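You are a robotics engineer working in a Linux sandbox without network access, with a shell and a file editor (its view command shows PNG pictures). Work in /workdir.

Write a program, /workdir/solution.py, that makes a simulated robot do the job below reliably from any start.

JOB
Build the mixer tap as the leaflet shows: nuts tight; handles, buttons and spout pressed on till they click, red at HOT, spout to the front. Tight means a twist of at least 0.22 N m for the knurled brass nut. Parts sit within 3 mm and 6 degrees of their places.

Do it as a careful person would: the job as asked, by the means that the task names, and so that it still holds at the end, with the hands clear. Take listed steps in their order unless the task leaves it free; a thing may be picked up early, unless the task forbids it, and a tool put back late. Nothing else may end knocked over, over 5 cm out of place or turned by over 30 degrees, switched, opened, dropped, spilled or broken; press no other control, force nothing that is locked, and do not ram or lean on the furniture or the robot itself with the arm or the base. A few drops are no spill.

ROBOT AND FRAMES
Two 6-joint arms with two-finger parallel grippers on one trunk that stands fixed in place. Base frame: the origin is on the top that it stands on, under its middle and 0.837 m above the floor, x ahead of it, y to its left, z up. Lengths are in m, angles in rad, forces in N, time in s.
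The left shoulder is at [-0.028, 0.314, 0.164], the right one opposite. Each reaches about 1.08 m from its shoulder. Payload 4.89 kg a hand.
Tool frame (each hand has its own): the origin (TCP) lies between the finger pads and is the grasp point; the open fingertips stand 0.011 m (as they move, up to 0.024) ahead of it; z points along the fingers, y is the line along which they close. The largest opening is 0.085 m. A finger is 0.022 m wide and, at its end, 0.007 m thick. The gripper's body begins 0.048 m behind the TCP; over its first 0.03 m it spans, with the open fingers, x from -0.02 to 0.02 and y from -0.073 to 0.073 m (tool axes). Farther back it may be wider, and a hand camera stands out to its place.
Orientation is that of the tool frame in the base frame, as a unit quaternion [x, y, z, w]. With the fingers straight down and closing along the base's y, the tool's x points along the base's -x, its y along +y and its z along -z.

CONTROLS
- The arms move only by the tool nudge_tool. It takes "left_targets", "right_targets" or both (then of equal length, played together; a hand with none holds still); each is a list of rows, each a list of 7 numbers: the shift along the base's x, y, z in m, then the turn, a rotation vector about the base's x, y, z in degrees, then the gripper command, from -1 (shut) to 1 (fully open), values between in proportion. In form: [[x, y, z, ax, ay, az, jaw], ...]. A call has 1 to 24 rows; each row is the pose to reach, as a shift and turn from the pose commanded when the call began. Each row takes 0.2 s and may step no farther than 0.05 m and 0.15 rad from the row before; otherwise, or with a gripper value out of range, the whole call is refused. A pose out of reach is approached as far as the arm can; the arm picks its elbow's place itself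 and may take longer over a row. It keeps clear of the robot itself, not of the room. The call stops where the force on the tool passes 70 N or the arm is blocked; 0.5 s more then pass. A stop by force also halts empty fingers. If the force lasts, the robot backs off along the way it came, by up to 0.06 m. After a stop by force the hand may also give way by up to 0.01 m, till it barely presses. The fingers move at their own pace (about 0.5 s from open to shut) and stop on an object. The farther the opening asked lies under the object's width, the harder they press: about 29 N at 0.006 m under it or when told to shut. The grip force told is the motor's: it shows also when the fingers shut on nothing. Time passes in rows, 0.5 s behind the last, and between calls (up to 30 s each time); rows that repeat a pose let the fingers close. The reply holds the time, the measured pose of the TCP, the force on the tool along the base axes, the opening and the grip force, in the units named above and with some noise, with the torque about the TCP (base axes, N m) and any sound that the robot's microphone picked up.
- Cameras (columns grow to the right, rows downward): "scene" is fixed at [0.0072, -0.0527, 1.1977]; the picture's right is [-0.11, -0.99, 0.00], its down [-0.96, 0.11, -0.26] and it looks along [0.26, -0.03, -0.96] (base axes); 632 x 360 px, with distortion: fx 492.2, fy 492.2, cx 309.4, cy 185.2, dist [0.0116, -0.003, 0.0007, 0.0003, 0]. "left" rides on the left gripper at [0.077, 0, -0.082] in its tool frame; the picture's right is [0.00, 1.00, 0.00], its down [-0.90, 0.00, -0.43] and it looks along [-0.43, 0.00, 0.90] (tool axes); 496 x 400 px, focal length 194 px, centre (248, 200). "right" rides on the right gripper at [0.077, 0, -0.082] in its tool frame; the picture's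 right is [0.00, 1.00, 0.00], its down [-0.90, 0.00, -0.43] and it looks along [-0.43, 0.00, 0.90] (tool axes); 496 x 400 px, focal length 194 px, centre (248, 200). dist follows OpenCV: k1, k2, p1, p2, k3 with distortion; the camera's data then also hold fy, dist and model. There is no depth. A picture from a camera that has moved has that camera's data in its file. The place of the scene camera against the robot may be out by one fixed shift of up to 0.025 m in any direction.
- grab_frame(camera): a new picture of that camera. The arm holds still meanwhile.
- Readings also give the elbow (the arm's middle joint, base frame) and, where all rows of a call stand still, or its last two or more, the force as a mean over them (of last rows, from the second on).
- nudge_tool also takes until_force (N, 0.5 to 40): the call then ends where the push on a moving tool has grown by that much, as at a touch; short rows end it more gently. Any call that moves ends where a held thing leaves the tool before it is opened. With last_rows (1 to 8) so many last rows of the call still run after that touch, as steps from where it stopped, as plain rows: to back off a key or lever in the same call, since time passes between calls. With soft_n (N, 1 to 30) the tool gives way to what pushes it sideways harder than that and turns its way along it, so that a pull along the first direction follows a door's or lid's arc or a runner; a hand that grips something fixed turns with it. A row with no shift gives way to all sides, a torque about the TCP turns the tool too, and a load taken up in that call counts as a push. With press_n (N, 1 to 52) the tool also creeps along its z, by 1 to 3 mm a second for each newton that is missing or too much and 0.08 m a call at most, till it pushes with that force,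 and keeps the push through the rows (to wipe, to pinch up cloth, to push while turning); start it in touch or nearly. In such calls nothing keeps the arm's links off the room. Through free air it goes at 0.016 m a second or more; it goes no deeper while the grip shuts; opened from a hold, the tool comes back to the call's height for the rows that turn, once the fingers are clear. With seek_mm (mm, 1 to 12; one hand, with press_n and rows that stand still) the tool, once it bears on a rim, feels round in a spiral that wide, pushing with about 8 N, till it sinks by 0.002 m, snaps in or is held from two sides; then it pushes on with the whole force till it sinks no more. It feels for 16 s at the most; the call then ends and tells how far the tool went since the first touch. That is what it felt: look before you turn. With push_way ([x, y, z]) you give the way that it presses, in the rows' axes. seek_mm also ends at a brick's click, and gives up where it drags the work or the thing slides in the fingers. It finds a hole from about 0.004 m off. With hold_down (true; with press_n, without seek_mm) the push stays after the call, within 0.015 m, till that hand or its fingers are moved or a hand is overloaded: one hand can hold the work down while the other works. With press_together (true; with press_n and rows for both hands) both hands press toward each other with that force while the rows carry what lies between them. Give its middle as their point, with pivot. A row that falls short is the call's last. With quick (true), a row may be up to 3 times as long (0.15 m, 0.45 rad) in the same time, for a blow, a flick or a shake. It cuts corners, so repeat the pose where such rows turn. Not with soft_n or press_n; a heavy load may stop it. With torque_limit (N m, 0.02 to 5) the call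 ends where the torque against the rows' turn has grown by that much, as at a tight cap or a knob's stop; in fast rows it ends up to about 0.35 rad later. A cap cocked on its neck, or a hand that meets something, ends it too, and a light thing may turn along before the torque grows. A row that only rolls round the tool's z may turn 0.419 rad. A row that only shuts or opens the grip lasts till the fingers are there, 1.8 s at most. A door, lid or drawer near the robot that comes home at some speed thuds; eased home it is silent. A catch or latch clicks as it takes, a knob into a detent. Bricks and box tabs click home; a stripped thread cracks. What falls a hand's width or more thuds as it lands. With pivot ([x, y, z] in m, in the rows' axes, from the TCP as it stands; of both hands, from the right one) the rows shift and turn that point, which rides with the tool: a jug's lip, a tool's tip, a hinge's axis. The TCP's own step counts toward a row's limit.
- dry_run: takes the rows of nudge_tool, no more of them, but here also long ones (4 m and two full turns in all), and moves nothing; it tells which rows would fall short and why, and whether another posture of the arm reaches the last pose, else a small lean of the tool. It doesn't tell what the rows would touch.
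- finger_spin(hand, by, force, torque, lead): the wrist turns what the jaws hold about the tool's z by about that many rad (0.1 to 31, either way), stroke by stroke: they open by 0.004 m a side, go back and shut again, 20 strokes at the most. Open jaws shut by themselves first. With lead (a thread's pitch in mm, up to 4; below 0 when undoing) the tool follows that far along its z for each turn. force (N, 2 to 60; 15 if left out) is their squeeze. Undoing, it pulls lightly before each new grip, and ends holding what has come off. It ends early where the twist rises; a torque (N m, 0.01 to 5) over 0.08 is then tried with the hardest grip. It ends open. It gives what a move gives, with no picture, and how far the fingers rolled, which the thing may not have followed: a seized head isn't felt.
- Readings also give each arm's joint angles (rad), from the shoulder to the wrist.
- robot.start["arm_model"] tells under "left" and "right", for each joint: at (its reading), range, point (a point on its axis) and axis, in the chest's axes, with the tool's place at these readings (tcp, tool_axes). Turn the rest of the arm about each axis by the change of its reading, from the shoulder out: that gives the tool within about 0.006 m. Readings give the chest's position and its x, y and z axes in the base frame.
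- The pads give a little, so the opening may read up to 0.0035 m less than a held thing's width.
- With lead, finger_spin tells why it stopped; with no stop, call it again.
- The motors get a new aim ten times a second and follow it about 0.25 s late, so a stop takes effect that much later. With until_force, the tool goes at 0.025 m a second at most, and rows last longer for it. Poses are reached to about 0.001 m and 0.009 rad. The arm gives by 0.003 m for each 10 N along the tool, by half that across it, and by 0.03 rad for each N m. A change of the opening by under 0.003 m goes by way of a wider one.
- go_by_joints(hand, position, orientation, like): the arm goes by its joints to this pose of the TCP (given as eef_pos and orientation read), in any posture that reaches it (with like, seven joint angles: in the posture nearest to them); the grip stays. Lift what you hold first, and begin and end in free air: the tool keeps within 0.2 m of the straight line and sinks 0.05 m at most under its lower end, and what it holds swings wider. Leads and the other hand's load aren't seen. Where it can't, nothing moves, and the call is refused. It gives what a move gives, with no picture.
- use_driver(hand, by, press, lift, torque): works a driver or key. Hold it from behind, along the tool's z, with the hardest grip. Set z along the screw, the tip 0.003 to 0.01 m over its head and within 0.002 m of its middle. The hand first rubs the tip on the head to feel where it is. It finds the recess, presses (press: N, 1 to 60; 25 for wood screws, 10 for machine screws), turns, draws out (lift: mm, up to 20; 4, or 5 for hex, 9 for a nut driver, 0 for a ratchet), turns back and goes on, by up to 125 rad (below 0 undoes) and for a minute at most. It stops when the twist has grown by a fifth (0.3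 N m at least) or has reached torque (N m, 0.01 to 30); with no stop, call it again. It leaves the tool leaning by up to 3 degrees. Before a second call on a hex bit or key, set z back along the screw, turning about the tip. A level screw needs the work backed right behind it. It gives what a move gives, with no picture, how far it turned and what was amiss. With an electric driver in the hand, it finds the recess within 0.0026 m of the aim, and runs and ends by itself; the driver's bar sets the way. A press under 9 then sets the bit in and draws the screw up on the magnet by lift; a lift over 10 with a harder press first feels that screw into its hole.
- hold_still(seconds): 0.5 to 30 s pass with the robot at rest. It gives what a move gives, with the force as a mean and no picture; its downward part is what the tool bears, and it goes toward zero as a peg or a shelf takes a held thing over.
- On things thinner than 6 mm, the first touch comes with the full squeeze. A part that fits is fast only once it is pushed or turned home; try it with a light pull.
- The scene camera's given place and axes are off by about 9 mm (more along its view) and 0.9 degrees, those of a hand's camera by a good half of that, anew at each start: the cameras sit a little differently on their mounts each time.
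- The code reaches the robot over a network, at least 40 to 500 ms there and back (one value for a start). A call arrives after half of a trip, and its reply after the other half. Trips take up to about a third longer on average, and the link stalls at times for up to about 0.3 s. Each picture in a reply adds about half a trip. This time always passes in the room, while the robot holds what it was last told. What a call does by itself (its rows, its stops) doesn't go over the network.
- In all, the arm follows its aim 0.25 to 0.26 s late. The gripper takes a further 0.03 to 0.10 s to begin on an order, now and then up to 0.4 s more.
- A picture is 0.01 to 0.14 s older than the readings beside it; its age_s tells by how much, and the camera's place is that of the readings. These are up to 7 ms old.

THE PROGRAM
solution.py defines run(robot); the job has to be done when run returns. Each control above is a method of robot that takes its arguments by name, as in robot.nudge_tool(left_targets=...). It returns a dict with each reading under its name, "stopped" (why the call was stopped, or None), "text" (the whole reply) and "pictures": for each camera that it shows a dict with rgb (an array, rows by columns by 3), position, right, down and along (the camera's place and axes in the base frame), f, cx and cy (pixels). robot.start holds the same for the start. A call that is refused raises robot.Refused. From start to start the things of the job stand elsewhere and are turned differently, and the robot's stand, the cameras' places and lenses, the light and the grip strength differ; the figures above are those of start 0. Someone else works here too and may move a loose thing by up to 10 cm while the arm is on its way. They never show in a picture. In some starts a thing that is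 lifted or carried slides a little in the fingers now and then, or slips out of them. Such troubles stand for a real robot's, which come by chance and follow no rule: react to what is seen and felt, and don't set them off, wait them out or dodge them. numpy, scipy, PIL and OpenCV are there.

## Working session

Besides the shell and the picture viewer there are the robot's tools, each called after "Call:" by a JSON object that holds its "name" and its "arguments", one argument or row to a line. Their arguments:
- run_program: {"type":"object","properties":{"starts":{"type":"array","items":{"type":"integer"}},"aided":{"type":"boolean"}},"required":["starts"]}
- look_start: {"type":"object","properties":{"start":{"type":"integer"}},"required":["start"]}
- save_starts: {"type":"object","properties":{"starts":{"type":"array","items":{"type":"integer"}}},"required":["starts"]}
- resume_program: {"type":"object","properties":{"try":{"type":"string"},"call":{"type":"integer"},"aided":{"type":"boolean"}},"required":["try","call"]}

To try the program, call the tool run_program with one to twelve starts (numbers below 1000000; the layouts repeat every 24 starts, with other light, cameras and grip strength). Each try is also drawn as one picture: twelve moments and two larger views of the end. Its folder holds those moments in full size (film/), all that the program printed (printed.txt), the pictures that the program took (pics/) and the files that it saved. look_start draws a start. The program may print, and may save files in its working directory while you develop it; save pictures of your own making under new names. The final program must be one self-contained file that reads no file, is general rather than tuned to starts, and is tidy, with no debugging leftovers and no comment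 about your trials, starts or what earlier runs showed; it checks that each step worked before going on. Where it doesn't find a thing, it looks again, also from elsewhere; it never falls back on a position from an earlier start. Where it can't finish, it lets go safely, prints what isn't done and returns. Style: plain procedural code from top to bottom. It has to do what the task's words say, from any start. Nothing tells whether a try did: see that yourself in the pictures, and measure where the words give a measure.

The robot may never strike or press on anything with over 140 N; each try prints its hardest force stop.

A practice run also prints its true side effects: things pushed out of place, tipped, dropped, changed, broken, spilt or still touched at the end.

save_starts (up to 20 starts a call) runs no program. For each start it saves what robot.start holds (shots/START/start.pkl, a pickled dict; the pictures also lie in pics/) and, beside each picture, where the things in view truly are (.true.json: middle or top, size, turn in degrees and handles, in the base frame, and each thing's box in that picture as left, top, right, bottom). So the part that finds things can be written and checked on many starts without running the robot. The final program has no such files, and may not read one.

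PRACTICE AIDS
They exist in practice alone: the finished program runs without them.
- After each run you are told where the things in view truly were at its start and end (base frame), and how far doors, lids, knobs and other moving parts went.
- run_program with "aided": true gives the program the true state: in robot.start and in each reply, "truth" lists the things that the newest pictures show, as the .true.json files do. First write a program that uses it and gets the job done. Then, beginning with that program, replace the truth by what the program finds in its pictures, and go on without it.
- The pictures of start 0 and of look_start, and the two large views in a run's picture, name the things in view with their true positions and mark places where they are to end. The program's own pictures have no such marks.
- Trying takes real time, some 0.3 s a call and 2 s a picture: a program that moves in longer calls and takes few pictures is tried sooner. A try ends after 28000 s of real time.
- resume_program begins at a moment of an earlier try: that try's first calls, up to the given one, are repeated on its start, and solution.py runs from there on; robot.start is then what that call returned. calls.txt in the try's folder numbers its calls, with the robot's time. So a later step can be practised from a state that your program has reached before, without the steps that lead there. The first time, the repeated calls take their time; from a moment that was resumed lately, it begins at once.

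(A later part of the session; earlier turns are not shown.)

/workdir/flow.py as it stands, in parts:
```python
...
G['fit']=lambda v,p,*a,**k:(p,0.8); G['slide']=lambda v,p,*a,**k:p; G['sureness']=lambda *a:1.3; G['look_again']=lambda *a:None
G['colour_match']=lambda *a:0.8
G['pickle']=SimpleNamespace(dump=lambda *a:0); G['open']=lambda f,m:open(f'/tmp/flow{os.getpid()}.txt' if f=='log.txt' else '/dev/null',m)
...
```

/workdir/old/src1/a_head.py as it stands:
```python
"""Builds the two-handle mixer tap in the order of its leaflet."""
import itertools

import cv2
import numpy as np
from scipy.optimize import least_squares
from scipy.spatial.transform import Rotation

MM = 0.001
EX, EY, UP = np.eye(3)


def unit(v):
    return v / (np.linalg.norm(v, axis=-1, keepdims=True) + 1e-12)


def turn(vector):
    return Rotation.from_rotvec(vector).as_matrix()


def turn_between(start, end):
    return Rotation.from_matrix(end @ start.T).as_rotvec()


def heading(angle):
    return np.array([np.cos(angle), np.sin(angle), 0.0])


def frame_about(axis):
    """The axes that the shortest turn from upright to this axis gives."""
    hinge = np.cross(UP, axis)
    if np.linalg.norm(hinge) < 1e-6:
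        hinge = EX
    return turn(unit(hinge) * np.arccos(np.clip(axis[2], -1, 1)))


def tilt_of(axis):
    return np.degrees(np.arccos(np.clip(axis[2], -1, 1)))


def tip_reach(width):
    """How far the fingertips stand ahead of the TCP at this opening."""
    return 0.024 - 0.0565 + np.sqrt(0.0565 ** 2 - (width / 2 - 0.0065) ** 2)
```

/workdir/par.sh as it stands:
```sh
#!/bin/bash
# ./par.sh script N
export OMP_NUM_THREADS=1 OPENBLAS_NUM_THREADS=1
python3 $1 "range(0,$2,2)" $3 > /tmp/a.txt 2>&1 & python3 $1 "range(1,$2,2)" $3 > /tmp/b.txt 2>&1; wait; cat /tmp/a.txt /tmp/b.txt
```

```bash
cd /workdir && grep -n "Error CAUGHT" -A22 /tmp/flow_0.txt | head -40 | cut -c1-200; cat src/a_head.py src/b_robot.py src/d_room.py
```

```text
628:[524 903s] Error CAUGHT Traceback (most recent call last):
629-  File "solution.py", line 2109, in g
630-    try: return f(*a)
631-                ~^^^^
632-  File "solution.py", line 2000, in do_step
633-    fit_part(kind, station)
634-    ~~~~~~~~^^^^^^^^^^^^^^^
635-  File "solution.py", line 2073, in g
636-    r = f(*a, **k)
637-  File "solution.py", line 2073, in g
638-    r = f(*a, **k)
639-  File "solution.py", line 1853, in fit_part
640-    fetch(kind, station)
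641-    ~~~~~^^^^^^^^^^^^^^^
642-  File "solution.py", line 1739, in fetch
643-    return take(max(filter(None, plans), key=lambda plan: plan.merit))
644-  File "/workdir/flow.py", line 31, in tk
645-    def tk(p): F.w=GRIPS[hold_for(p.part)][0]; _t(p)
646-                                               ~~^^^
647-  File "solution.py", line 2073, in g
648-    r = f(*a, **k)
649-  File "solution.py", line 1572, in take
650-    part = look_closer(hand, plan)
--
673:[529 911s] Error CAUGHT Traceback (most recent call last):
674-  File "solution.py", line 2109, in g
675-    try: return f(*a)
676-                ~^^^^
677-  File "solution.py", line 2000, in do_step
678-    fit_part(kind, station)
679-    ~~~~~~~~^^^^^^^^^^^^^^^
680-  File "solution.py", line 2073, in g
681-    r = f(*a, **k)
682-  File "solution.py", line 2073, in g
683-    r = f(*a, **k)
684-  File "solution.py", line 1853, in fit_part
685-    fetch(kind, station)
686-    ~~~~~^^^^^^^^^^^^^^^
687-  File "solution.py", line 1739, in fetch
688-    return take(max(filter(None, plans), key=lambda plan: plan.merit))
"""Builds the two-handle mixer tap in the order of its leaflet."""
import itertools
import re
from types import SimpleNamespace

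import cv2
import numpy as np
from scipy.ndimage import maximum_filter
from scipy.optimize import least_squares
from scipy.spatial.distance import cdist
from scipy.spatial.transform import Rotation

MM = 0.001
DEG = np.pi / 180
EX, EY, UP = np.eye(3)
HANDS = ("left", "right")
now = SimpleNamespace()  # what the program knows of the robot and of the things round it


class Trouble(Exception):
    """A step did not work; it may be tried again."""


def length(v):
    return np.linalg.norm(v, axis=-1)


def unit(v):
    return v / (length(v)[..., None] + 1e-12)


def dot(a, b):
    return (a * b).sum(-1)


def wrap(angle, period=2 * np.pi):
    return (angle + period / 2) % period - period / 2


def turn(vector):
    return Rotation.from_rotvec(vector).as_matrix()


def turn_between(start, end):
    return Rotation.from_matrix(end @ start.T).as_rotvec()


def heading(angle):
    return np.stack([np.cos(angle), np.sin(angle), 0.0 * angle], -1)


def bearing(v):
    return np.arctan2(v[..., 1], v[..., 0])


def level(v):
    return v * [1, 1, 0]


def frame_about(axis):
    """Axes with this z and a level y."""
    hinge = np.cross(UP, axis)
    hinge = unit(hinge) if length(hinge) > 1e-6 else EY
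    return np.column_stack([np.cross(hinge, axis), hinge, axis])


def tilt_of(axes):
    return np.arccos(np.clip(axes[2, 2], -1, 1))


def pointing(yaw, lean=0.0):
    """Tool axes: fingers down, leaning toward the yaw; the camera is on the far side from it."""
    ahead, lean = heading(np.asarray(yaw, float)), np.asarray(lean, float)[..., None]
    x, z = -ahead * np.cos(lean) - UP * np.sin(lean), ahead * np.sin(lean) - UP * np.cos(lean)
    return np.stack([x, np.cross(z, x), z], -1)


def ring(radius, height, count=48):
    return radius * heading(np.arange(count) * 2 * np.pi / count) + height * UP


def spread(corners, step):
    """Points on the line through the corners, at most a step apart."""
    corners = np.asarray(corners, float)
    legs = [np.linspace(a, b, int(np.ceil(length(b - a) / step)), endpoint=False) for a, b in zip(corners, corners[1:])]
    return np.vstack(legs + [corners[-1:]])


# ---------------------------------------------------------------- the robot's build

SIDE = {"left": -1, "right": 1}
UPPER_ARM, FOREARM, WRIST_OUT, WRIST_ACROSS, HAND_LENGTH = 0.425, 0.392, 0.1, 0.134, 0.242
JOINT_LOW, JOINT_HIGH = np.array([[-2.94, -1.6, 0.35, -1.1, 0.35, -3.0], [2.94, 1.9, 2.73, 4.7, 2.8, 3.0]])
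FULL_OPENING = 0.085
PAD_HALF_WIDTH = 0.011


def other(hand):
    return HANDS[hand == "left"]


def arm_base(hand):
    return np.array([0.06, -0.42 * SIDE[hand], 0.164])


def arm_chain(hand, joints):
    """The places of an arm's joints, from its foot to the TCP, and the tool's axes."""
    side, (swing, shoulder, elbow, wrist, bend, roll) = SIDE[hand], np.moveaxis(joints, -1, 0)[..., None]
    ahead = heading(side * swing[..., 0])
    across = side * np.cross(UP, ahead)
    slope = shoulder + elbow - wrist
    out, below = np.cos(slope) * ahead - np.sin(slope) * UP, -np.sin(slope) * ahead - np.cos(slope) * UP
    z = np.sin(bend) * below + np.cos(bend) * across
    x = -np.cos(roll) * out - side * np.sin(roll) * np.cross(z, out)
    links = [arm_base(hand) + 0 * ahead, 0.138 * across, UPPER_ARM * (np.sin(shoulder) * ahead + np.cos(shoulder) * UP),
             -0.131 * across, FOREARM * (np.sin(shoulder + elbow) * ahead + np.cos(shoulder + elbow) * UP),
             0.127 * across, WRIST_OUT * out, HAND_LENGTH * z]
    return np.cumsum(np.stack(links, -2), -2), np.stack([x, np.cross(z, x), z], -1)


def tool_pose(hand, joints):
    chain, tool = arm_chain(hand, joints)
    return chain[..., -1, :], tool


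def joints_for(hand, tcp, tool):
    """Joint angles, elbow up, for these tool poses; not a number where the arm can't take the pose."""
    side, z = SIDE[hand], tool[..., 2]
    wrist = tcp - HAND_LENGTH * z - arm_base(hand)
    with np.errstate(invalid="ignore"):
        swing = wrap(bearing(wrist) - side * np.arcsin(WRIST_ACROSS / length(level(wrist))))
        ahead = heading(swing)
        across = side * np.cross(UP, ahead)
        below = unit(z - dot(z, across)[..., None] * across)
        out = side * np.cross(below, across)
        reach = wrist - WRIST_OUT * out
        far, high = dot(reach, ahead), reach[..., 2]
        elbow = np.arccos((far ** 2 + high ** 2 - UPPER_ARM ** 2 - FOREARM ** 2) / (2 * UPPER_ARM * FOREARM))
    shoulder = np.arctan2(far, high) - np.arctan2(FOREARM * np.sin(elbow), UPPER_ARM + FOREARM * np.cos(elbow))
    slope = np.arctan2(-out[..., 2], dot(out, ahead))
    roll = np.arctan2(-side * dot(tool[..., 0], np.cross(z, out)), -dot(tool[..., 0], out))
    joints = np.stack([side * swing, shoulder, elbow, wrap(shoulder + elbow - slope - 1.8) + 1.8,
                       np.arctan2(dot(z, below), dot(z, across)), roll + 0 * swing], -1)
    return np.where(((joints > JOINT_LOW) & (joints < JOINT_HIGH)).all(-1, keepdims=True), joints, np.nan)


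def tip_reach(width):
    """How far the fingertips stand ahead of the TCP at this opening."""
    return 0.024 - 0.0565 + np.sqrt(0.0565 ** 2 - (width / 2 - 0.0065) ** 2)


def hand_boxes(width):
    """Low and high corners, in the tool frame, of boxes round the hand's +y half: six of the gripper, three behind."""
    half, tip = width / 2 / MM, tip_reach(width) / MM
    boxes = np.array([(-11, 11, half, half + 7, tip - 38, tip), (-10, 10, half + 7, half + 13, tip - 42, tip - 6),
                      (-14, 14, half, half + 22, tip - 52, tip - 39), (-18, 18, half * 0.8, half + 33, tip - 66, tip - 46),
                      (-19, 19, half * 0.4, min(half + 45, 73), -95, tip - 66), (-20, 20, 0, 30, -100, -49),
                      (-58, -32, 0, 18, -122, -79), (60, 102, 0, 17, -117, -80), (36, 70, 0, 8, -122, -99)]) * MM
    return boxes[:, 0::2], boxes[:, 1::2]


def hand_corners(width):
    low, high = hand_boxes(width)
    corners = np.concatenate([low + (high - low) * pick for pick in itertools.product((0, 0.5, 1), (0, 1), (0, 1))])
    return np.concatenate([corners, corners * [1, -1, 1]])


# Balls along the arm: the link of the chain, how far along it, the radius.
ARM_BALLS = np.array([(link, along, radius) for link, first, last, count, radius in
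                      [(0, 0, 1.15, 4, 0.064), (1, 0.12, 1, 9, 0.058), (2, -0.15, 1, 3, 0.06), (3, 0.12, 1, 9, 0.046),
                       (4, -0.1, 1.1, 4, 0.046), (5, -0.2, 1.1, 4, 0.046), (6, -0.05, 0.52, 6, 0.042)]
                      for along in np.linspace(first, last, count)])
INNER_ARM, WRIST = ARM_BALLS[:, 0] < 2, ARM_BALLS[:, 0] > 3


def arm_balls(chain):
    link = ARM_BALLS[:, 0].astype(int)
    return chain[..., link, :] + ARM_BALLS[:, 1:2] * (chain[..., link + 1, :] - chain[..., link, :])


def with_radius(points, radius):
    return np.concatenate([points, np.broadcast_to(radius, points.shape[:-1])[..., None]], -1)


def trunk_balls():
    """The arms' feet and the camera's pole between them, as rows of x, y, z and radius."""
    feet = [(*arm_base(hand)[:2], z, r) for hand in HANDS for z, r in ((0, 0.088), (0.035, 0.086), (0.07, 0.08), (0.115, 0.078))]
    pole = [(0.02, 0, z, 0.072) for z in (0.01, 0.05, 0.09)] + [(-0.025, 0, z, 0.02) for z in np.arange(0.15, 0.7, 0.025)]
    return np.array(feet + pole)


def gap_to_boxes(points, low, high):
    """Distances from points (..., 3) to boxes; below zero inside."""
    beyond = np.maximum(low - points[..., None, :], points[..., None, :] - high)
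    return length(np.maximum(beyond, 0)) + np.minimum(beyond.max(-1), 0)


def hand_gap(tcp, tool, width, balls):
    """For each tool pose, the least distance from the hand's boxes to the balls (x, y, z, radius)."""
    local = np.einsum("nmi,nij->nmj", balls[..., :3] - tcp[:, None], tool)
    local[..., 1] = abs(local[..., 1])
    pose, ball = np.nonzero(length(local - [0.02, 0, -0.055]) - balls[..., 3] < 0.135)
    low, high = hand_boxes(width)
    gaps = np.full(len(tcp), 0.03)
    radii = np.broadcast_to(balls[..., 3], local.shape[:2])[pose, ball]
    np.minimum.at(gaps, pose, gap_to_boxes(local[pose, ball], low, high).min(-1, initial=1) - radii)
    return gaps


def ball_gap(centres, radii, balls):
    """For each set of centres (n, m, 3), the least distance from its balls to the other balls."""
    if not len(balls):
        return np.ones(len(centres))
    gaps = (cdist(centres.reshape(-1, 3), balls[:, :3]) - balls[:, 3]).min(1)
    return (gaps.reshape(centres.shape[:2]) - radii).min(1)


def robot_gap(hand, joints, width, other_joints):
    """For each posture, the room to spare between the arm and itself, the trunk and the other arm."""
    chain, tool = arm_chain(hand, joints)
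    balls, radii = arm_balls(chain), ARM_BALLS[:, 2]
    other_chain, other_tool = arm_chain(other(hand), other_joints)
    other_hand = other_chain[-1] + hand_corners(FULL_OPENING)[::2] @ other_tool.T
    fixed = np.vstack([trunk_balls(), with_radius(arm_balls(other_chain), radii + 0.016), with_radius(other_hand, 0.03)])
    folded = length(balls[:, WRIST, None] - balls[:, None, INNER_ARM]) - radii[WRIST, None] - radii[INNER_ARM] - 0.02
    outer = ARM_BALLS[:, 0] > 1
    return np.min([ball_gap(balls[:, outer], radii[outer], fixed), folded.min((1, 2)), hand_gap(chain[:, -1], tool, width, fixed) - 0.01,
                   hand_gap(chain[:, -1], tool, width, with_radius(balls, radii + 0.022)[:, ~WRIST])], 0)


# ---------------------------------------------------------------- room to move

# Space that the arms keep out of, as low and high corners: wall, wall cupboards, side wall, the sink's tap, the counter's end and its bottles.
KEEP_OUT = np.array([[(0.68, -2, -1), (2, 2, 2)], [(0.36, -2, 0.64), (2, 2, 2)], [(-2, 0.55, -1), (2, 2, 2)],
                     [(0.48, 0.2, -1), (2, 0.5, 0.4)], [(-0.15, -2, -1), (2, -0.77, 0.26)], [(-0.15, -2, -1), (0.135, -0.62, 0.26)]])
LEAFLET_LEAN, LEAFLET_LENGTH, LEAFLET_WIDTH = 36 * DEG, 0.328, 0.42
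TRAVEL_FLOOR, CARRY_FLOOR, TRAVEL_GAP = 0.062, 0.008, 0.018


def things():
    return [now.tray] * bool(now.tray) + now.tap + now.loose


def travel_floor():
    """The height that a hand travels over: above the small parts, but low with a load; and above any part whose place is not known."""
    return max([CARRY_FLOOR if now.load else TRAVEL_FLOOR] + [SHAPES[kind].height + 0.025 for kind in RESTS if missing(kind)])


def leaflet_block(foot, width):
    return foot, turn(EY * LEAFLET_LEAN), np.array([-0.004, -width / 2, 0]), np.array([0.2, width / 2, LEAFLET_LENGTH])


def room_gap(points):
    """Distances from points to the room's fittings and the leaflet."""
    foot, axes, low, high = now.leaflet
    return np.minimum(gap_to_boxes(points, KEEP_OUT[:, 0], KEEP_OUT[:, 1]).min(-1),
                      gap_to_boxes((points - foot) @ axes, low[None], high[None])[..., 0])


def ground_gap(points, parts):
    """Distances from points to the counter and the slabs on it. Height is well known, so it counts threefold."""
    stretch = np.array([1, 1, 3])
    gaps = [3 * points[..., 2]]
    for part in parts:
        if part.shape.slab is not None:
            high = part.shape.slab[None] * stretch
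            gaps.append(gap_to_boxes((points - part.origin) @ part.axes * stretch, -high, high)[..., 0])
    return np.min(gaps, 0)


def carried(tcp, tool, points):
    return tcp[:, None] + np.einsum("nij,mj->nmi", tool, points)


def balls_near(parts, places, reach):
    balls = balls_of(parts)
    return balls[((balls[:, :3] > places.min(0) - reach) & (balls[:, :3] < places.max(0) + reach)).all(1)]


def scene_gaps(hand, joints, width, parts):
    """How near the hand and the arm come to these things and the room: a row for each way to meet them, a column for each posture."""
    chain, tool = arm_chain(hand, joints)
    tcp, outer = chain[:, -1], ARM_BALLS[:, 0] > 0
    corners, arm, radii = carried(tcp, tool, hand_corners(width)), arm_balls(chain)[:, outer], ARM_BALLS[outer, 2]
    return [hand_gap(tcp, tool, width, balls_near(parts, tcp, 0.17)), ground_gap(corners, parts).min(1),
            room_gap(corners[:, ::2]).min(1), (np.minimum(room_gap(arm), arm[..., 2] - 0.015) - radii).min(1),
            ball_gap(arm[:, -14:], radii[-14:] + 0.005, balls_of(parts)[::9])]


def travel_gaps(hand, joints):
    """As scene_gaps, with further rows for the robot itself, for the load and, last, for the travel floor."""
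    width = max(now.jaw[hand], width_of(hand))
    tcp, tool = tool_pose(hand, joints)
    to_robot, lowest = robot_gap(hand, joints, width, joints_of(other(hand))), carried(tcp, tool, hand_corners(width))[..., 2].min(1)
    gaps = scene_gaps(hand, joints, width, things()) + [np.where(to_robot > -0.004, 1, to_robot)]
    if now.load:
        balls = balls_of([now.load])
        balls = balls[::1 + len(balls) // 45]
        load = carried(tcp, tool, balls[:, :3])
        gaps += [ball_gap(load, balls[:, 3], balls_near(things(), tcp, 0.17)), (room_gap(load) - balls[:, 3]).min(1),
                 ball_gap(load, balls[:, 3], trunk_balls())]
        lowest = np.minimum(lowest, load[..., 2].min(1))
    return np.minimum(gaps + [lowest - travel_floor()], TRAVEL_GAP)
```

```bash
cd /workdir && sed -i "s/^G\['colour_match'\]=lambda \*a:0.8/G['colour_match']=lambda *a:0.8; G['right_way_up']=lambda v,p,*a:(p,0.8)/" flow.py && grep -n "tint" src/*.py | cut -c1-220; (time ./par.sh flow.py 14) 2>&1 | cut -c1-500
```

```text
src/h_find.py:38:        *tcp, yaw, lean = lookout + now.chance.uniform(-1, 1, 5) * [0.02, 0.02, 0.015, 20, 5] * bool(now.tint)
src/h_find.py:45:    return np.exp(-0.5 * (((colours - now.tint[view.hand] - mean) / stray) ** 2).sum(-1))
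src/h_find.py:64:def counter_tint(views):
src/i_look.py:68:    if not now.tint:
src/i_look.py:69:        points, tint = [], {}
src/i_look.py:72:            tint[hand] = counter_tint([correct_view(view, now.mount[hand]) for view in views[hand]])
src/i_look.py:74:        now.tint, now.leaflet = tint, find_leaflet(np.vstack(points))
src/k_steps.py:333:        reds += list((sample(view.planes, project(view, points)[None])[0] - now.tint[view.hand])[shown, 1])
src/z_run.py:9:    now.tray, now.tap, now.loose, now.tint = None, [], [], {}
The tap is built.
0 0 sim 1118 calls 577 cpu 30 18 [] 
The tap is built.
2 1 sim 1139 calls 588 cpu 37 18 [] 
The tap is built.
4 5 sim 1187 calls 635 cpu 33 18 [] 
Stopped, as no cartridge can be got hold of. Not done: cartridge at COLD, riser in the middle, nut at HOT, nut at COLD, nut in the middle, cover at HOT, cover at COLD, handle at HOT, handle at COLD, red button at HOT, blue button at COLD, spring in the middle, collar in the middle, spout in the middle
6 8 sim 642 calls 334 cpu 21 4 ['[2347 439s] TROUBLE no cartridge can be got hold of', '[2362 461s] TROUBLE no cartridge can be got hold of', '[2375 480s] TROUBLE no cartridge can be got hold of', '[2386 492s] TROUBLE no cartridge can be got hold of', '[2399 511s] TROUBLE no cartridge can be got hold of', '[2412 530s] TROUBLE no cartridge can be got hold of'] 
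Stopped, as no spring can be got hold of. Not done: spring in the middle, collar in the middle, spout in the middle
8 12 sim 1458 calls 754 cpu 62 15 ['[3254 1261s] TROUBLE no spring can be got hold of', '[3267 1276s] TROUBLE no spring can be got hold of', '[3280 1295s] TROUBLE no spring can be got hold of', '[3293 1315s] TROUBLE no spring can be got hold of', '[3306 1334s] TROUBLE no spring can be got hold of', '[3317 1346s] TROUBLE no spring can be got hold of'] 
The tap is built.
10 15 sim 1259 calls 650 cpu 45 18 [] 
The tap is built.
12 20 sim 1167 calls 617 cpu 47 18 [] 
The tap is built.
1 7 sim 1063 calls 563 cpu 33 18 [] 
The tap is built.
3 2 sim 1068 calls 557 cpu 30 18 [] 
Stopped, as there is no clear way for the left arm. Not done: nut at COLD, nut in the middle, cover at HOT, cover at COLD, handle at HOT, handle at COLD, red button at HOT, blue button at COLD, spring in the middle, collar in the middle, spout in the middle
The hands are not clear, as there is no clear way for the left arm.
5 6 sim 515 calls 296 cpu 55 8 ['[1545 402s] TROUBLE there is no clear way for the left arm', '[1547 402s] TROUBLE there is no clear way for the left arm', '[1549 402s] TROUBLE there is no clear way for the left arm', '[1578 450s] TROUBLE the left arm does not get there', '[1579 451s] TROUBLE the left arm does not get there', '[1579 451s] TROUBLE the left arm does not get there'] 
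The tap is built.
7 10 sim 1133 calls 593 cpu 30 18 [] 
Stopped, as no cartridge can be got hold of. Not done: cartridge at COLD, riser in the middle, nut at HOT, nut at COLD, nut in the middle, cover at HOT, cover at COLD, handle at HOT, handle at COLD, red button at HOT, blue button at COLD, spring in the middle, collar in the middle, spout in the middle
9 13 sim 607 calls 327 cpu 17 4 ['[2595 403s] TROUBLE no cartridge can be got hold of', '[2610 424s] TROUBLE no cartridge can be got hold of', '[2621 437s] TROUBLE no cartridge can be got hold of', '[2634 456s] TROUBLE no cartridge can be got hold of', '[2647 475s] TROUBLE no cartridge can be got hold of', '[2660 494s] TROUBLE no cartridge can be got hold of'] 
Stopped, as there is no clear way for the left arm. Not done: spring in the middle, collar in the middle, spout in the middle
The hands are not clear, as there is no clear way for the left arm.
11 16 sim 1026 calls 542 cpu 110 15 ['[3351 1026s] TROUBLE there is no clear way for the left arm', '[3351 1026s] TROUBLE there is no clear way for the left arm', '[3351 1026s] TROUBLE there is no clear way for the left arm', '[3351 1026s] TROUBLE there is no clear way for the left arm', '[3351 1026s] TROUBLE there is no clear way for the left arm', '[3351 1026s] TROUBLE there is no clear way for the left arm'] 
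The tap is built.
13 22 sim 1297 calls 658 cpu 49 18 [] 

real	5m28.230s
user	9m55.515s
sys	0m5.268s
```

```bash
cd /workdir && cat src/e_move.py src/i_look.py
```

```text
# ---------------------------------------------------------------- moving

PARKED = {"left": joints_for("left", np.array([0.27, 0.33, 0.28]), pointing(-90 * DEG)),
          "right": np.array([-2.9, 0.1, 1.5, 1.6, np.pi / 2, 0])}
GIVE = 0.0003  # how far the arm yields to a newton along the tool
DOWN = [0, 0, -1]


def call(name, **arguments):
    try:
        reply = getattr(now.robot, name)(**arguments)
    except now.robot.Refused as refusal:
        raise Trouble(f"the robot refused a move: {refusal}")
    if "left_eef_pos" in reply:
        now.reading = reply
    for sound in re.findall("snap|click|pop", str(reply.get("heard"))):
        now.clicked = sound != "pop"
    return reply


def pose_of(hand):
    return np.array(now.reading[hand + "_eef_pos"]), Rotation.from_quat(now.reading[hand + "_orientation"]).as_matrix()


def joints_of(hand):
    return np.delete(now.reading[hand + "_joint angles"], 2)


def width_of(hand):
    return float(np.clip(now.reading[hand + "_grip_width"], 0, FULL_OPENING))


def held_part(hand):
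    tcp, tool = pose_of(hand)
    return shifted(now.load, tcp, tool)


def rows_for(hand, path):
    start, axes = now.aim[hand]
    jaw = now.jaw[hand] / FULL_OPENING * 2 - 1
    return {hand + "_targets": [np.concatenate([tcp - start, turn_between(axes, tool) / DEG, [jaw]]).tolist() for tcp, tool in path]}


def force_on(hand):
    return np.array(now.reading[hand + "_wrist_force"])


def toward(start, end, share):
    return start[0] + (end[0] - start[0]) * share, turn(turn_between(start[1], end[1]) * share) @ start[1]


def aim_after(hand, path, arrived, options):
    """The pose that the robot now aims at. It isn't told, so in free air the reckoning is drawn toward the readings."""
    (tcp, tool), force = pose_of(hand), force_on(hand)
    if "press_n" in options:
        return level(path[-1][0]) + (tcp - GIVE * force) * UP, path[-1][1]
    if arrived:
        share = 0.35 if length(tcp - path[-1][0]) < 0.0018 else 0.7
        return toward(path[-1], (tcp, tool), share * (length(force) < 2.5 and "torque_limit" not in options))
    if "until_force" in options:
        way = path[-1][0] - now.aim[hand][0]
        return toward(now.aim[hand], path[-1], dot(tcp - now.aim[hand][0], way) / (dot(way, way) + 1e-12))
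    return tcp, tool


def is_at(hand, pose):
    tcp, tool = pose_of(hand)
    return length(tcp - pose[0]) < 0.006 and length(turn_between(tool, pose[1])) < 0.06


def check_grip(hand, reply):
    """Raises Trouble where the load is gone, or where the fingers have closed on a thinner part of it, by which it hangs."""
    tcp, tool = pose_of(hand)
    if width_of(hand) < 0.004 or "left the tool" in str(reply["stopped"]):
        now.load, now.lost_at = None, level(tcp)
        raise Trouble("a part slipped out of the fingers")
    if width_of(hand) < now.plan.least_width:
        now.load, now.plan.least_width, now.plan.to_seat = shifted(now.load, -tool[2] * 0.7 * now.load.shape.height), 0, False
        raise Trouble("a part has slid in the fingers")


def play(hand, path, **options):
    """Takes the tool through these poses. Tells whether it came to the last one."""
    while path:
        near = list(itertools.takewhile(lambda pose: length(turn_between(now.aim[hand][1], pose[1])) < 2.15, path[:24]))
        reply = call("nudge_tool", **rows_for(hand, near), **options)
        if not (options or reply["stopped"] or is_at(hand, near[-1])):
            call("hold_still", seconds=1.0)
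        arrived = not reply["stopped"] and is_at(hand, near[-1])
        now.aim[hand] = aim_after(hand, near, arrived, options)
        if now.load:
            check_grip(hand, reply)
        if not arrived:
            return False
        path = path[len(near):]
    return True


def straight(hand, tcp, tool=None, step=0.04, **options):
    start = now.aim[hand]
    end = tcp, start[1] if tool is None else tool
    count = max(1, int(np.ceil(max(length(tcp - start[0]) / step, length(turn_between(start[1], end[1])) / 0.12))))
    return play(hand, [toward(start, end, k / count) for k in range(1, count + 1)], **options)


def stay(hand, rows=1, **options):
    return play(hand, [now.aim[hand]] * rows, **options)


def press(hand, push):
    stay(hand, 6, press_n=float(push), push_way=DOWN)


def ease_off(hand):
    """Shifts the aim till the hand bears on nothing."""
    straight(hand, now.aim[hand][0] + GIVE * force_on(hand) * [0.5, 0.5, 1])


def set_jaw(hand, width):
    now.jaw[hand] = min(width, FULL_OPENING)
    stay(hand, 2)


def between(hand, stops, step, turn_step):
    """Postures from stop to stop, evenly by the joints, with the tool going no more than a step each time."""
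    postures = [stops[0]]
    for start, end in zip(stops, stops[1:]):
        tcp, tool = tool_pose(hand, np.linspace(start, end, 9))
        turns = Rotation.from_matrix(tool[1:] @ tool[:-1].transpose(0, 2, 1)).magnitude()
        count = int(np.ceil(8 * max(length(np.diff(tcp, axis=0)).max() / step, turns.max() / turn_step) - 0.02))
        postures += list(np.linspace(start, end, count + 1)[1:])
    return np.array(postures)


def lowest_clear(hand, tcp, tool):
    """The lowest place, at or over this one, from which the hand can travel; else the one with the most room."""
    places = tcp + np.arange(0, 0.24, 0.008)[:, None] * UP
    postures = joints_for(hand, places, np.broadcast_to(tool, (len(places), 3, 3)))
    postures = postures[np.cumsum(np.isnan(postures[:, 0])) == 0]
    if not len(postures):
        return tcp
    gaps = travel_gaps(hand, postures)
    return places[(gaps.min(0) - (gaps[:-1] < 0).any(0)).argmax()]


def at_height(hand, joints, height):
    tcp, tool = tool_pose(hand, joints)
    moved = joints_for(hand, level(tcp) + max(height, tcp[2]) * UP, tool)
    return joints if np.isnan(moved[0]) else moved


def low_ways(hand, start, goal, needed):
    """Ways from the start to the goal that rise only where something asks for it, the lowest first."""
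    tcps, tools = tool_pose(hand, between(hand, [start, goal], 0.024, 0.11))
    bow, ways = np.sin(np.linspace(0, np.pi, len(tcps)))[:, None] * unit(np.cross(UP, tcps[-1] - tcps[0])), []
    for bulge in (0, 0.05, -0.05):
        places, low = level(tcps) + bulge * bow + tcps[[0, -1], 2].min() * UP, np.ones(len(tcps), bool)
        while low.any() and places[:, 2].max() < 0.4:
            postures = joints_for(hand, places[low], tools[low])
            low[low] = np.isnan(postures[:, 0]) | (travel_gaps(hand, np.nan_to_num(postures)) < needed + 0.002).any(0)
            places[low, 2] += 0.01
        places[:, 2] = (places[:, 2] - np.maximum(cdist(level(places), level(places)) - 0.03, 0)).max(1)
        postures = joints_for(hand, places, tools)
        if not low.any() and (abs(np.diff(postures, axis=0)) < 0.6).all():
            ways.append((places[:, 2].mean() + 0.1 * abs(bulge), [start, *postures, goal]))
    return [stops for _, stops in sorted(ways, key=lambda way: way[0])]


def high_ways(hand, start, goal):
    """Ways from the start to the goal: straight ones from low to high, then by turns roundabout ones and ones with the arm drawn in."""
    least, chance = min(tool_pose(hand, joints)[0][2] for joints in (start, goal)), np.random.default_rng(0)
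    for attempt in range(160):
        roundabout = attempt > 10
        height = chance.uniform(least, 0.34) if roundabout else least + 0.025 * attempt
        ends = np.array([at_height(hand, joints, height) for joints in (start, goal)])
        if roundabout and attempt % 2:
            middles, shoulder = ends + chance.uniform(0, 0.4, (2, 1)) * (ends[::-1] - ends), chance.uniform(-0.7, 0.1)
            middles[:, 1:5] = shoulder, np.pi / 2 - shoulder, np.pi / 2, np.pi / 2
        else:
            aside = roundabout * chance.normal(0, [0.2, 0.15, 0.2, 0.2, 0.1, 0.6])
            middles = [at_height(hand, np.clip(ends.mean(0) + aside, JOINT_LOW + 0.01, JOINT_HIGH - 0.01), height)]
        yield [start, ends[0], *middles, ends[1], goal]


def route(hand, start, goal):
    """Postures to pass on a clear way from the start to the goal. A load is carried low, so that it would not fall far."""
    needed = travel_gaps(hand, np.array([start, goal])).min(1, keepdims=True) - 0.003
    for stops in itertools.chain(low_ways(hand, start, goal, needed) if now.load else [], high_ways(hand, start, goal)):
        if all((travel_gaps(hand, between(hand, stops, step, step * 9)) >= needed).all() for step in (0.05, 0.013)):
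            return stops
    raise Trouble(f"there is no clear way for the {hand} arm")


def lift_clear(hand):
    tcp, tool = now.aim[hand]
    top = lowest_clear(hand, tcp, tool)
    if top[2] > tcp[2]:
        straight(hand, top, step=0.025)


def travel(hand, goal):
    lift_clear(hand)
    start = joints_for(hand, *now.aim[hand])
    stops = route(hand, joints_of(hand) if np.isnan(start[0]) else start, goal)
    if not play(hand, list(zip(*tool_pose(hand, between(hand, stops, 0.036 if now.load else 0.044, 0.12)[1:])))):
        raise Trouble(f"the {hand} arm was held up on its way")


def go(hand, tcp, tool):
    """Takes the hand to this pose, or as near over it as it can travel."""
    if now.busy != hand:
        park(other(hand))
        now.busy = hand
    top = lowest_clear(hand, tcp, tool)
    goal = joints_for(hand, top, tool)
    if np.isnan(goal[0]) or travel_gaps(hand, goal[None])[:-1].min() < 0:
        raise Trouble(f"the {hand} arm does not get there")
    travel(hand, goal)


def home_in(hand, tcp, tool):
    """Aims at a pose close by again and again, till the hand rests in it as nearly as the arm's play allows."""
    for _ in range(4):
        play(hand, [(tcp, tool)] * 2)
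        if length((pose_of(hand)[0] - tcp) * [1, 1, 0.4]) < 0.0005:
            return


def come_down(hand, tcp, tool):
    """Lowers the hand to this pose, feeling for things in the way."""
    for above in (0.009, 0):
        if not straight(hand, tcp + above * UP, tool, step=0.004, until_force=5):
            raise Trouble("something is in the way of the hand")
    home_in(hand, tcp, tool)


def park(hand):
    goal = PARKED[hand].copy()
    if hand == "right":
        goal[5] = np.clip(joints_of(hand)[5], -2.5, 2.5)
    if abs(joints_of(hand) - goal).max() > 0.1:
        travel(hand, goal)


# ---------------------------------------------------------------- keeping track of things

def loose(kind):
    return [part for part in now.loose if part.kind == kind]


def missing(kind):
    """How many parts of this kind are still to be fitted and have no known place."""
    wanted = sum(step[0] == kind for step in STEPS)
    return wanted - sum(part.kind == kind for part in things() + [now.load] * bool(now.load))


def moved_with(parts, before, after):
    return [shifted(part, after.origin - before.origin, after.axes @ before.axes.T, before.origin) for part in parts]


def refit_tap(views):
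    """Follows the tap where it has slid a little. Tells whether it is there."""
    tap = slide(views, now.tap, [EX, EY], 0.005)
    tap, score = fit(views, tap, [EX, EY], [UP], blurs=(2, 1, 0.7))
    if score > 0.4:
        now.tap = tap
    return score > 0.4


def refit_tray(views):
    """Follows the tray, and what lies on it, where it has clearly slid. Tells whether it is there."""
    before = fit(views, [now.tray], [], blurs=(0.7,))[1]
    (tray,), score = fit(views, slide(views, [now.tray], [EX, EY], 0.008), [EX, EY], [UP], blurs=(3, 1.5, 1, 0.7))
    if score > max(before + 0.08, 0.3):
        now.loose = [moved_with([part], now.tray, tray)[0] if on_slab(now.tray, middle_of(part)) else part for part in now.loose]
        now.tray = tray
    return max(before, score) > 0.3


def take_stock(views, bar, place=None):
    """Measures anew the loose parts that the views show, all or those near a place, and takes in missing ones that are surer than the bar.

    Away from the place the bar is higher. Gives the hunches: what looks like a missing part, but not surely enough.
    """
    def is_near(part):
        return place is None or length(level(middle_of(part) - place)) < 0.1

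    sight, hunches = sum(cell_worth(view) for view in views), []
    for part in now.loose:
        middle = middle_of(part)
        if at_cells(sight, middle[None])[0] > 1.2 and is_near(part):
            now.loose, near = without(now.loose, part), best_views(views, middle)
            sure, part = likeliest_rest(near, *measure(near, part, things()))
            now.loose += [part] * bool(sure > 0.9)
    open_top = (room_gap(CELLS + 0.01 * UP) > 0) & (length(CELLS[..., None, :] - trunk_balls()[[0, 4, 8], :3]).min(-1) > 0.08)
    for kind in filter(missing, RESTS):
        found = [(sure - (bar if is_near(part) else 1.2), part) for sure, part in find_parts(views, kind, missing(kind), (sight > 0.3) & open_top)]
        found.sort(key=lambda pair: -pair[0])
        now.loose += [part for surplus, part in found if surplus > 0][:missing(kind)]
        hunches += [part for surplus, part in found if surplus <= 0][:3]
    return hunches


def survey(earlier=()):
    """Looks over the whole top with both hands' cameras, then closely at each hunch.

    The first time, it also finds how the cameras sit, and the leaflet.
    """
    views = {hand: look_over(hand) for hand in ([now.busy] if now.load else ["right", "left"])}
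    if not now.tint:
        points, tint = [], {}
        for hand in HANDS:
            now.mount[hand], matched = calibrate(views[hand])
            tint[hand] = counter_tint([correct_view(view, now.mount[hand]) for view in views[hand]])
            points.append(matched)
        now.tint, now.leaflet = tint, find_leaflet(np.vstack(points))
    views = sum(views.values(), list(earlier))
    if not now.tray or not refit_tray(views):
        now.tray = find_tray(views)
    if not now.tap:
        now.tap = find_body(views)
    elif not refit_tap(best_views(views, now.tap[0].origin)):
        now.tap = moved_with(now.tap, now.tap[0], find_body(views)[0])
    for hunch in take_stock(views, 1.0):
        close = views_round(middle_of(hunch)) if missing(hunch.kind) else []
        if close:
            take_stock(close, 0.9, middle_of(hunch))


def look_again(place, views):
    """Takes stock of a place by these views of it; if a thing is then missing, looks over the whole top."""
    near = lambda part, reach: length(level(part.origin - place)) < reach
    if views and (not near(now.tray, 0.2) or refit_tray(views)) and (not near(now.tap[0], 0.15) or refit_tap(views)):
        take_stock(views, 0.97, place)
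        if not any(map(missing, RESTS)):
            return
    survey(views)


def view_from(hand, tcp, tool):
    """A view from this pose, or from as near over it as there is room."""
    go(hand, tcp, tool)
    return take_view(hand)


def views_from(hand, tcp, tool):
    """The view from this pose in a list, which is empty if the hand does not get there."""
    try:
        return [view_from(hand, tcp, tool)]
    except Trouble:
        lift_clear(now.busy)
        return []


def views_round(place, count=4):
    """Views of a place from several sides, by whichever hand gets there."""
    views, yaws = [], bearing(now.aim[now.busy][1][:, 0]) + np.pi + np.array([0, 90, 180, 270, 45, 135, 225, 315]) * DEG
    for hand, (back, height), yaw in itertools.product([now.busy] + [other(now.busy)] * (not now.load), [(0.04, 0.15), (0.09, 0.2)], yaws):
        tcp, tool = level(place) - back * heading(yaw) + max(height, place[2] + 0.08) * UP, pointing(yaw)
        joints = joints_for(hand, tcp, tool)[None]
        if len(views) < count and joints[0, 2] > 0.6 and room_for(hand, joints, FULL_OPENING, [])[0] > 0.015:
            views += views_from(hand, tcp, tool)
    return views
```

```bash
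cd /workdir && for i in 6 8 9; do echo "--- $i"; grep -v "   \. \|   view\|refit_\|guide\|shows_seated" /tmp/flow_$i.txt | grep -B12 -m1 TROUBLE | cut -c1-200; done; for i in 5 11; do echo "--- $i"; grep -B9 -A3 -m1 TROUBLE /tmp/flow_$i.txt | cut -c1-130; done
```

```text
--- 6
[2261 315s] DRAG ('cartridge', 278, -36, -4, 99) [ 28.3 -28.3   0. ]
[2264 316s] closer [0. 0. 0.] 
[2269 328s] LOOK ROUND [292.3 -50.1  -4.2]
[2283 347s] DRAG ('cartridge', 278, -36, -4, 99) [ 28.3 -28.3   0. ]
[2286 349s] closer [0. 0. 0.] 
[2291 360s] LOOK ROUND [292.3 -50.1  -4.2]
[2305 380s] DRAG ('cartridge', 278, -36, -4, 99) [ 28.3 -28.3   0. ]
[2308 382s] closer [0. 0. 0.] 
[2313 393s] LOOK ROUND [292.3 -50.1  -4.2]
[2325 406s] DRAG ('cartridge', 278, -36, -4, 99) [ 28.3 -28.3   0. ]
[2328 408s] closer [0. 0. 0.] 
[2333 419s] LOOK ROUND [292.3 -50.1  -4.2]
[2347 439s] TROUBLE no cartridge can be got hold of
--- 8
[3168 1137s] DRAG ('spring', 386, -156, -2, 92) [28.3 28.3  0. ]
[3171 1138s] closer [0. 0. 0.] 
[3176 1150s] LOOK ROUND [ 400.1 -141.9   -1.7]
[3188 1163s] DRAG ('spring', 386, -156, -2, 92) [28.3 28.3  0. ]
[3191 1164s] closer [0. 0. 0.] 
[3196 1176s] LOOK ROUND [ 400.1 -141.9   -1.7]
[3210 1195s] DRAG ('spring', 386, -156, -2, 92) [28.3 28.3  0. ]
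[3213 1197s] closer [0. 0. 0.] 
[3218 1208s] LOOK ROUND [ 400.1 -141.9   -1.7]
[3232 1228s] DRAG ('spring', 386, -156, -2, 92) [28.3 28.3  0. ]
[3235 1230s] closer [0. 0. 0.] 
[3240 1241s] LOOK ROUND [ 400.1 -141.9   -1.7]
[3254 1261s] TROUBLE no spring can be got hold of
--- 9
[2509 277s] DRAG ('cartridge', 338, -120, -5, 100) [-28.3 -28.3   0. ]
[2512 279s] closer [0. 0. 0.] 
[2517 290s] LOOK ROUND [ 323.9 -134.1   -4.9]
[2531 310s] DRAG ('cartridge', 338, -120, -5, 100) [-28.3 -28.3   0. ]
[2534 312s] closer [0. 0. 0.] 
[2539 323s] LOOK ROUND [ 323.9 -134.1   -4.9]
[2551 337s] DRAG ('cartridge', 338, -120, -5, 100) [-28.3 -28.3   0. ]
[2554 338s] closer [0. 0. 0.] 
[2559 350s] LOOK ROUND [ 323.9 -134.1   -4.9]
[2573 370s] DRAG ('cartridge', 338, -120, -5, 100) [-28.3 -28.3   0. ]
[2576 371s] closer [0. 0. 0.] 
[2581 383s] LOOK ROUND [ 323.9 -134.1   -4.9]
[2595 403s] TROUBLE no cartridge can be got hold of
--- 5
[1540 396s]    . nudge left 2  [421.9 -63.4  25.9] F [0.0, -0.1, 0.0] w 0.0354   {'arm_model': "{'left': {'at': [0.74438, 0.17855,
[1541 398s]    . nudge left 4  [421.9 -63.4  45.9] F [0.0, -0.1, 0.0] w 0.0354   {'arm_model': "{'left': {'at': [0.74438, 0.17855,
[1541 398s] load [-0.   0.  25.9] [-0.  0. -1.] w 35.4
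[1542 399s]    . nudge left 1  [421.9 -63.4  53.9] F [0.0, -0.1, 0.0] w 0.0354   {'arm_model': "{'left': {'at': [0.74438, 0.17855,
[1543 402s]    . nudge left 12  [224.1  54.2 146.5] F [0.0, -0.1, 0.0] w 0.0354   {'arm_model': "{'left': {'at': [0.74438, 0.17855
[1545 402s]    view s196_left
[1545 402s] refit_load False [0. 0. 0.] turn [0. 0. 0.] 
[1545 402s] refit_tap 0.00 [0. 0. 0.] 0.00
[1545 402s] guide 0.00 cartridge top-socket [0. 0. 0.]  
[1545 402s] TROUBLE there is no clear way for the left arm
[1545 402s] ===== nut 3
[1547 402s]    view s197_left
[1547 402s] refit_load False [0. 0. 0.] turn [0. 0. 0.] 
--- 11
[3345 1022s]    . nudge left 6 {'press_n': 14.0, 'push_way': [0, 0, -1]} [136.5 -17.5 132.6] F [0.3, 0.4, -0.5] w 0.0176   {'arm_m
[3346 1023s]    . nudge left 3  [136.5 -17.5 135.6] F [0.3, 0.4, -0.5] w 0.026600000000000002   {'arm_model': "{'left': {'at': [0.
[3347 1024s]    . nudge left 2  [136.5 -17.5 135.6] F [0.3, 0.4, -0.5] w 0.026600000000000002   {'arm_model': "{'left': {'at': [0.
[3348 1026s]    . nudge left 2  [136.5 -17.5 135.6] F [0.3, 0.4, -0.5] w 0.026600000000000002   {'arm_model': "{'left': {'at': [0.
[3349 1026s]    . nudge left 1  [136.5 -17.5 159.6] F [0.3, 0.4, -0.5] w 0.026600000000000002   {'arm_model': "{'left': {'at': [0.
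[3351 1026s]    view s473_left
[3351 1026s] PLACED blue button 
[3351 1026s] ===== spring 2
[3351 1026s] plan spring right lean 45 [0. 0.] open 38 tilt 86 [ 153.8 -491.4   11. ] world -41 45 ('RELAY', array([ 250.5, -146.5
[3351 1026s] TROUBLE there is no clear way for the left arm
[3351 1026s] ===== spring 2
[3351 1026s] plan spring right lean -45 [0. 0.] open 38 tilt 86 [ 153.8 -491.4   11. ] world 41 -45 ('RELAY', array([ 250.5, -146.
[3351 1026s] TROUBLE there is no clear way for the left arm
```

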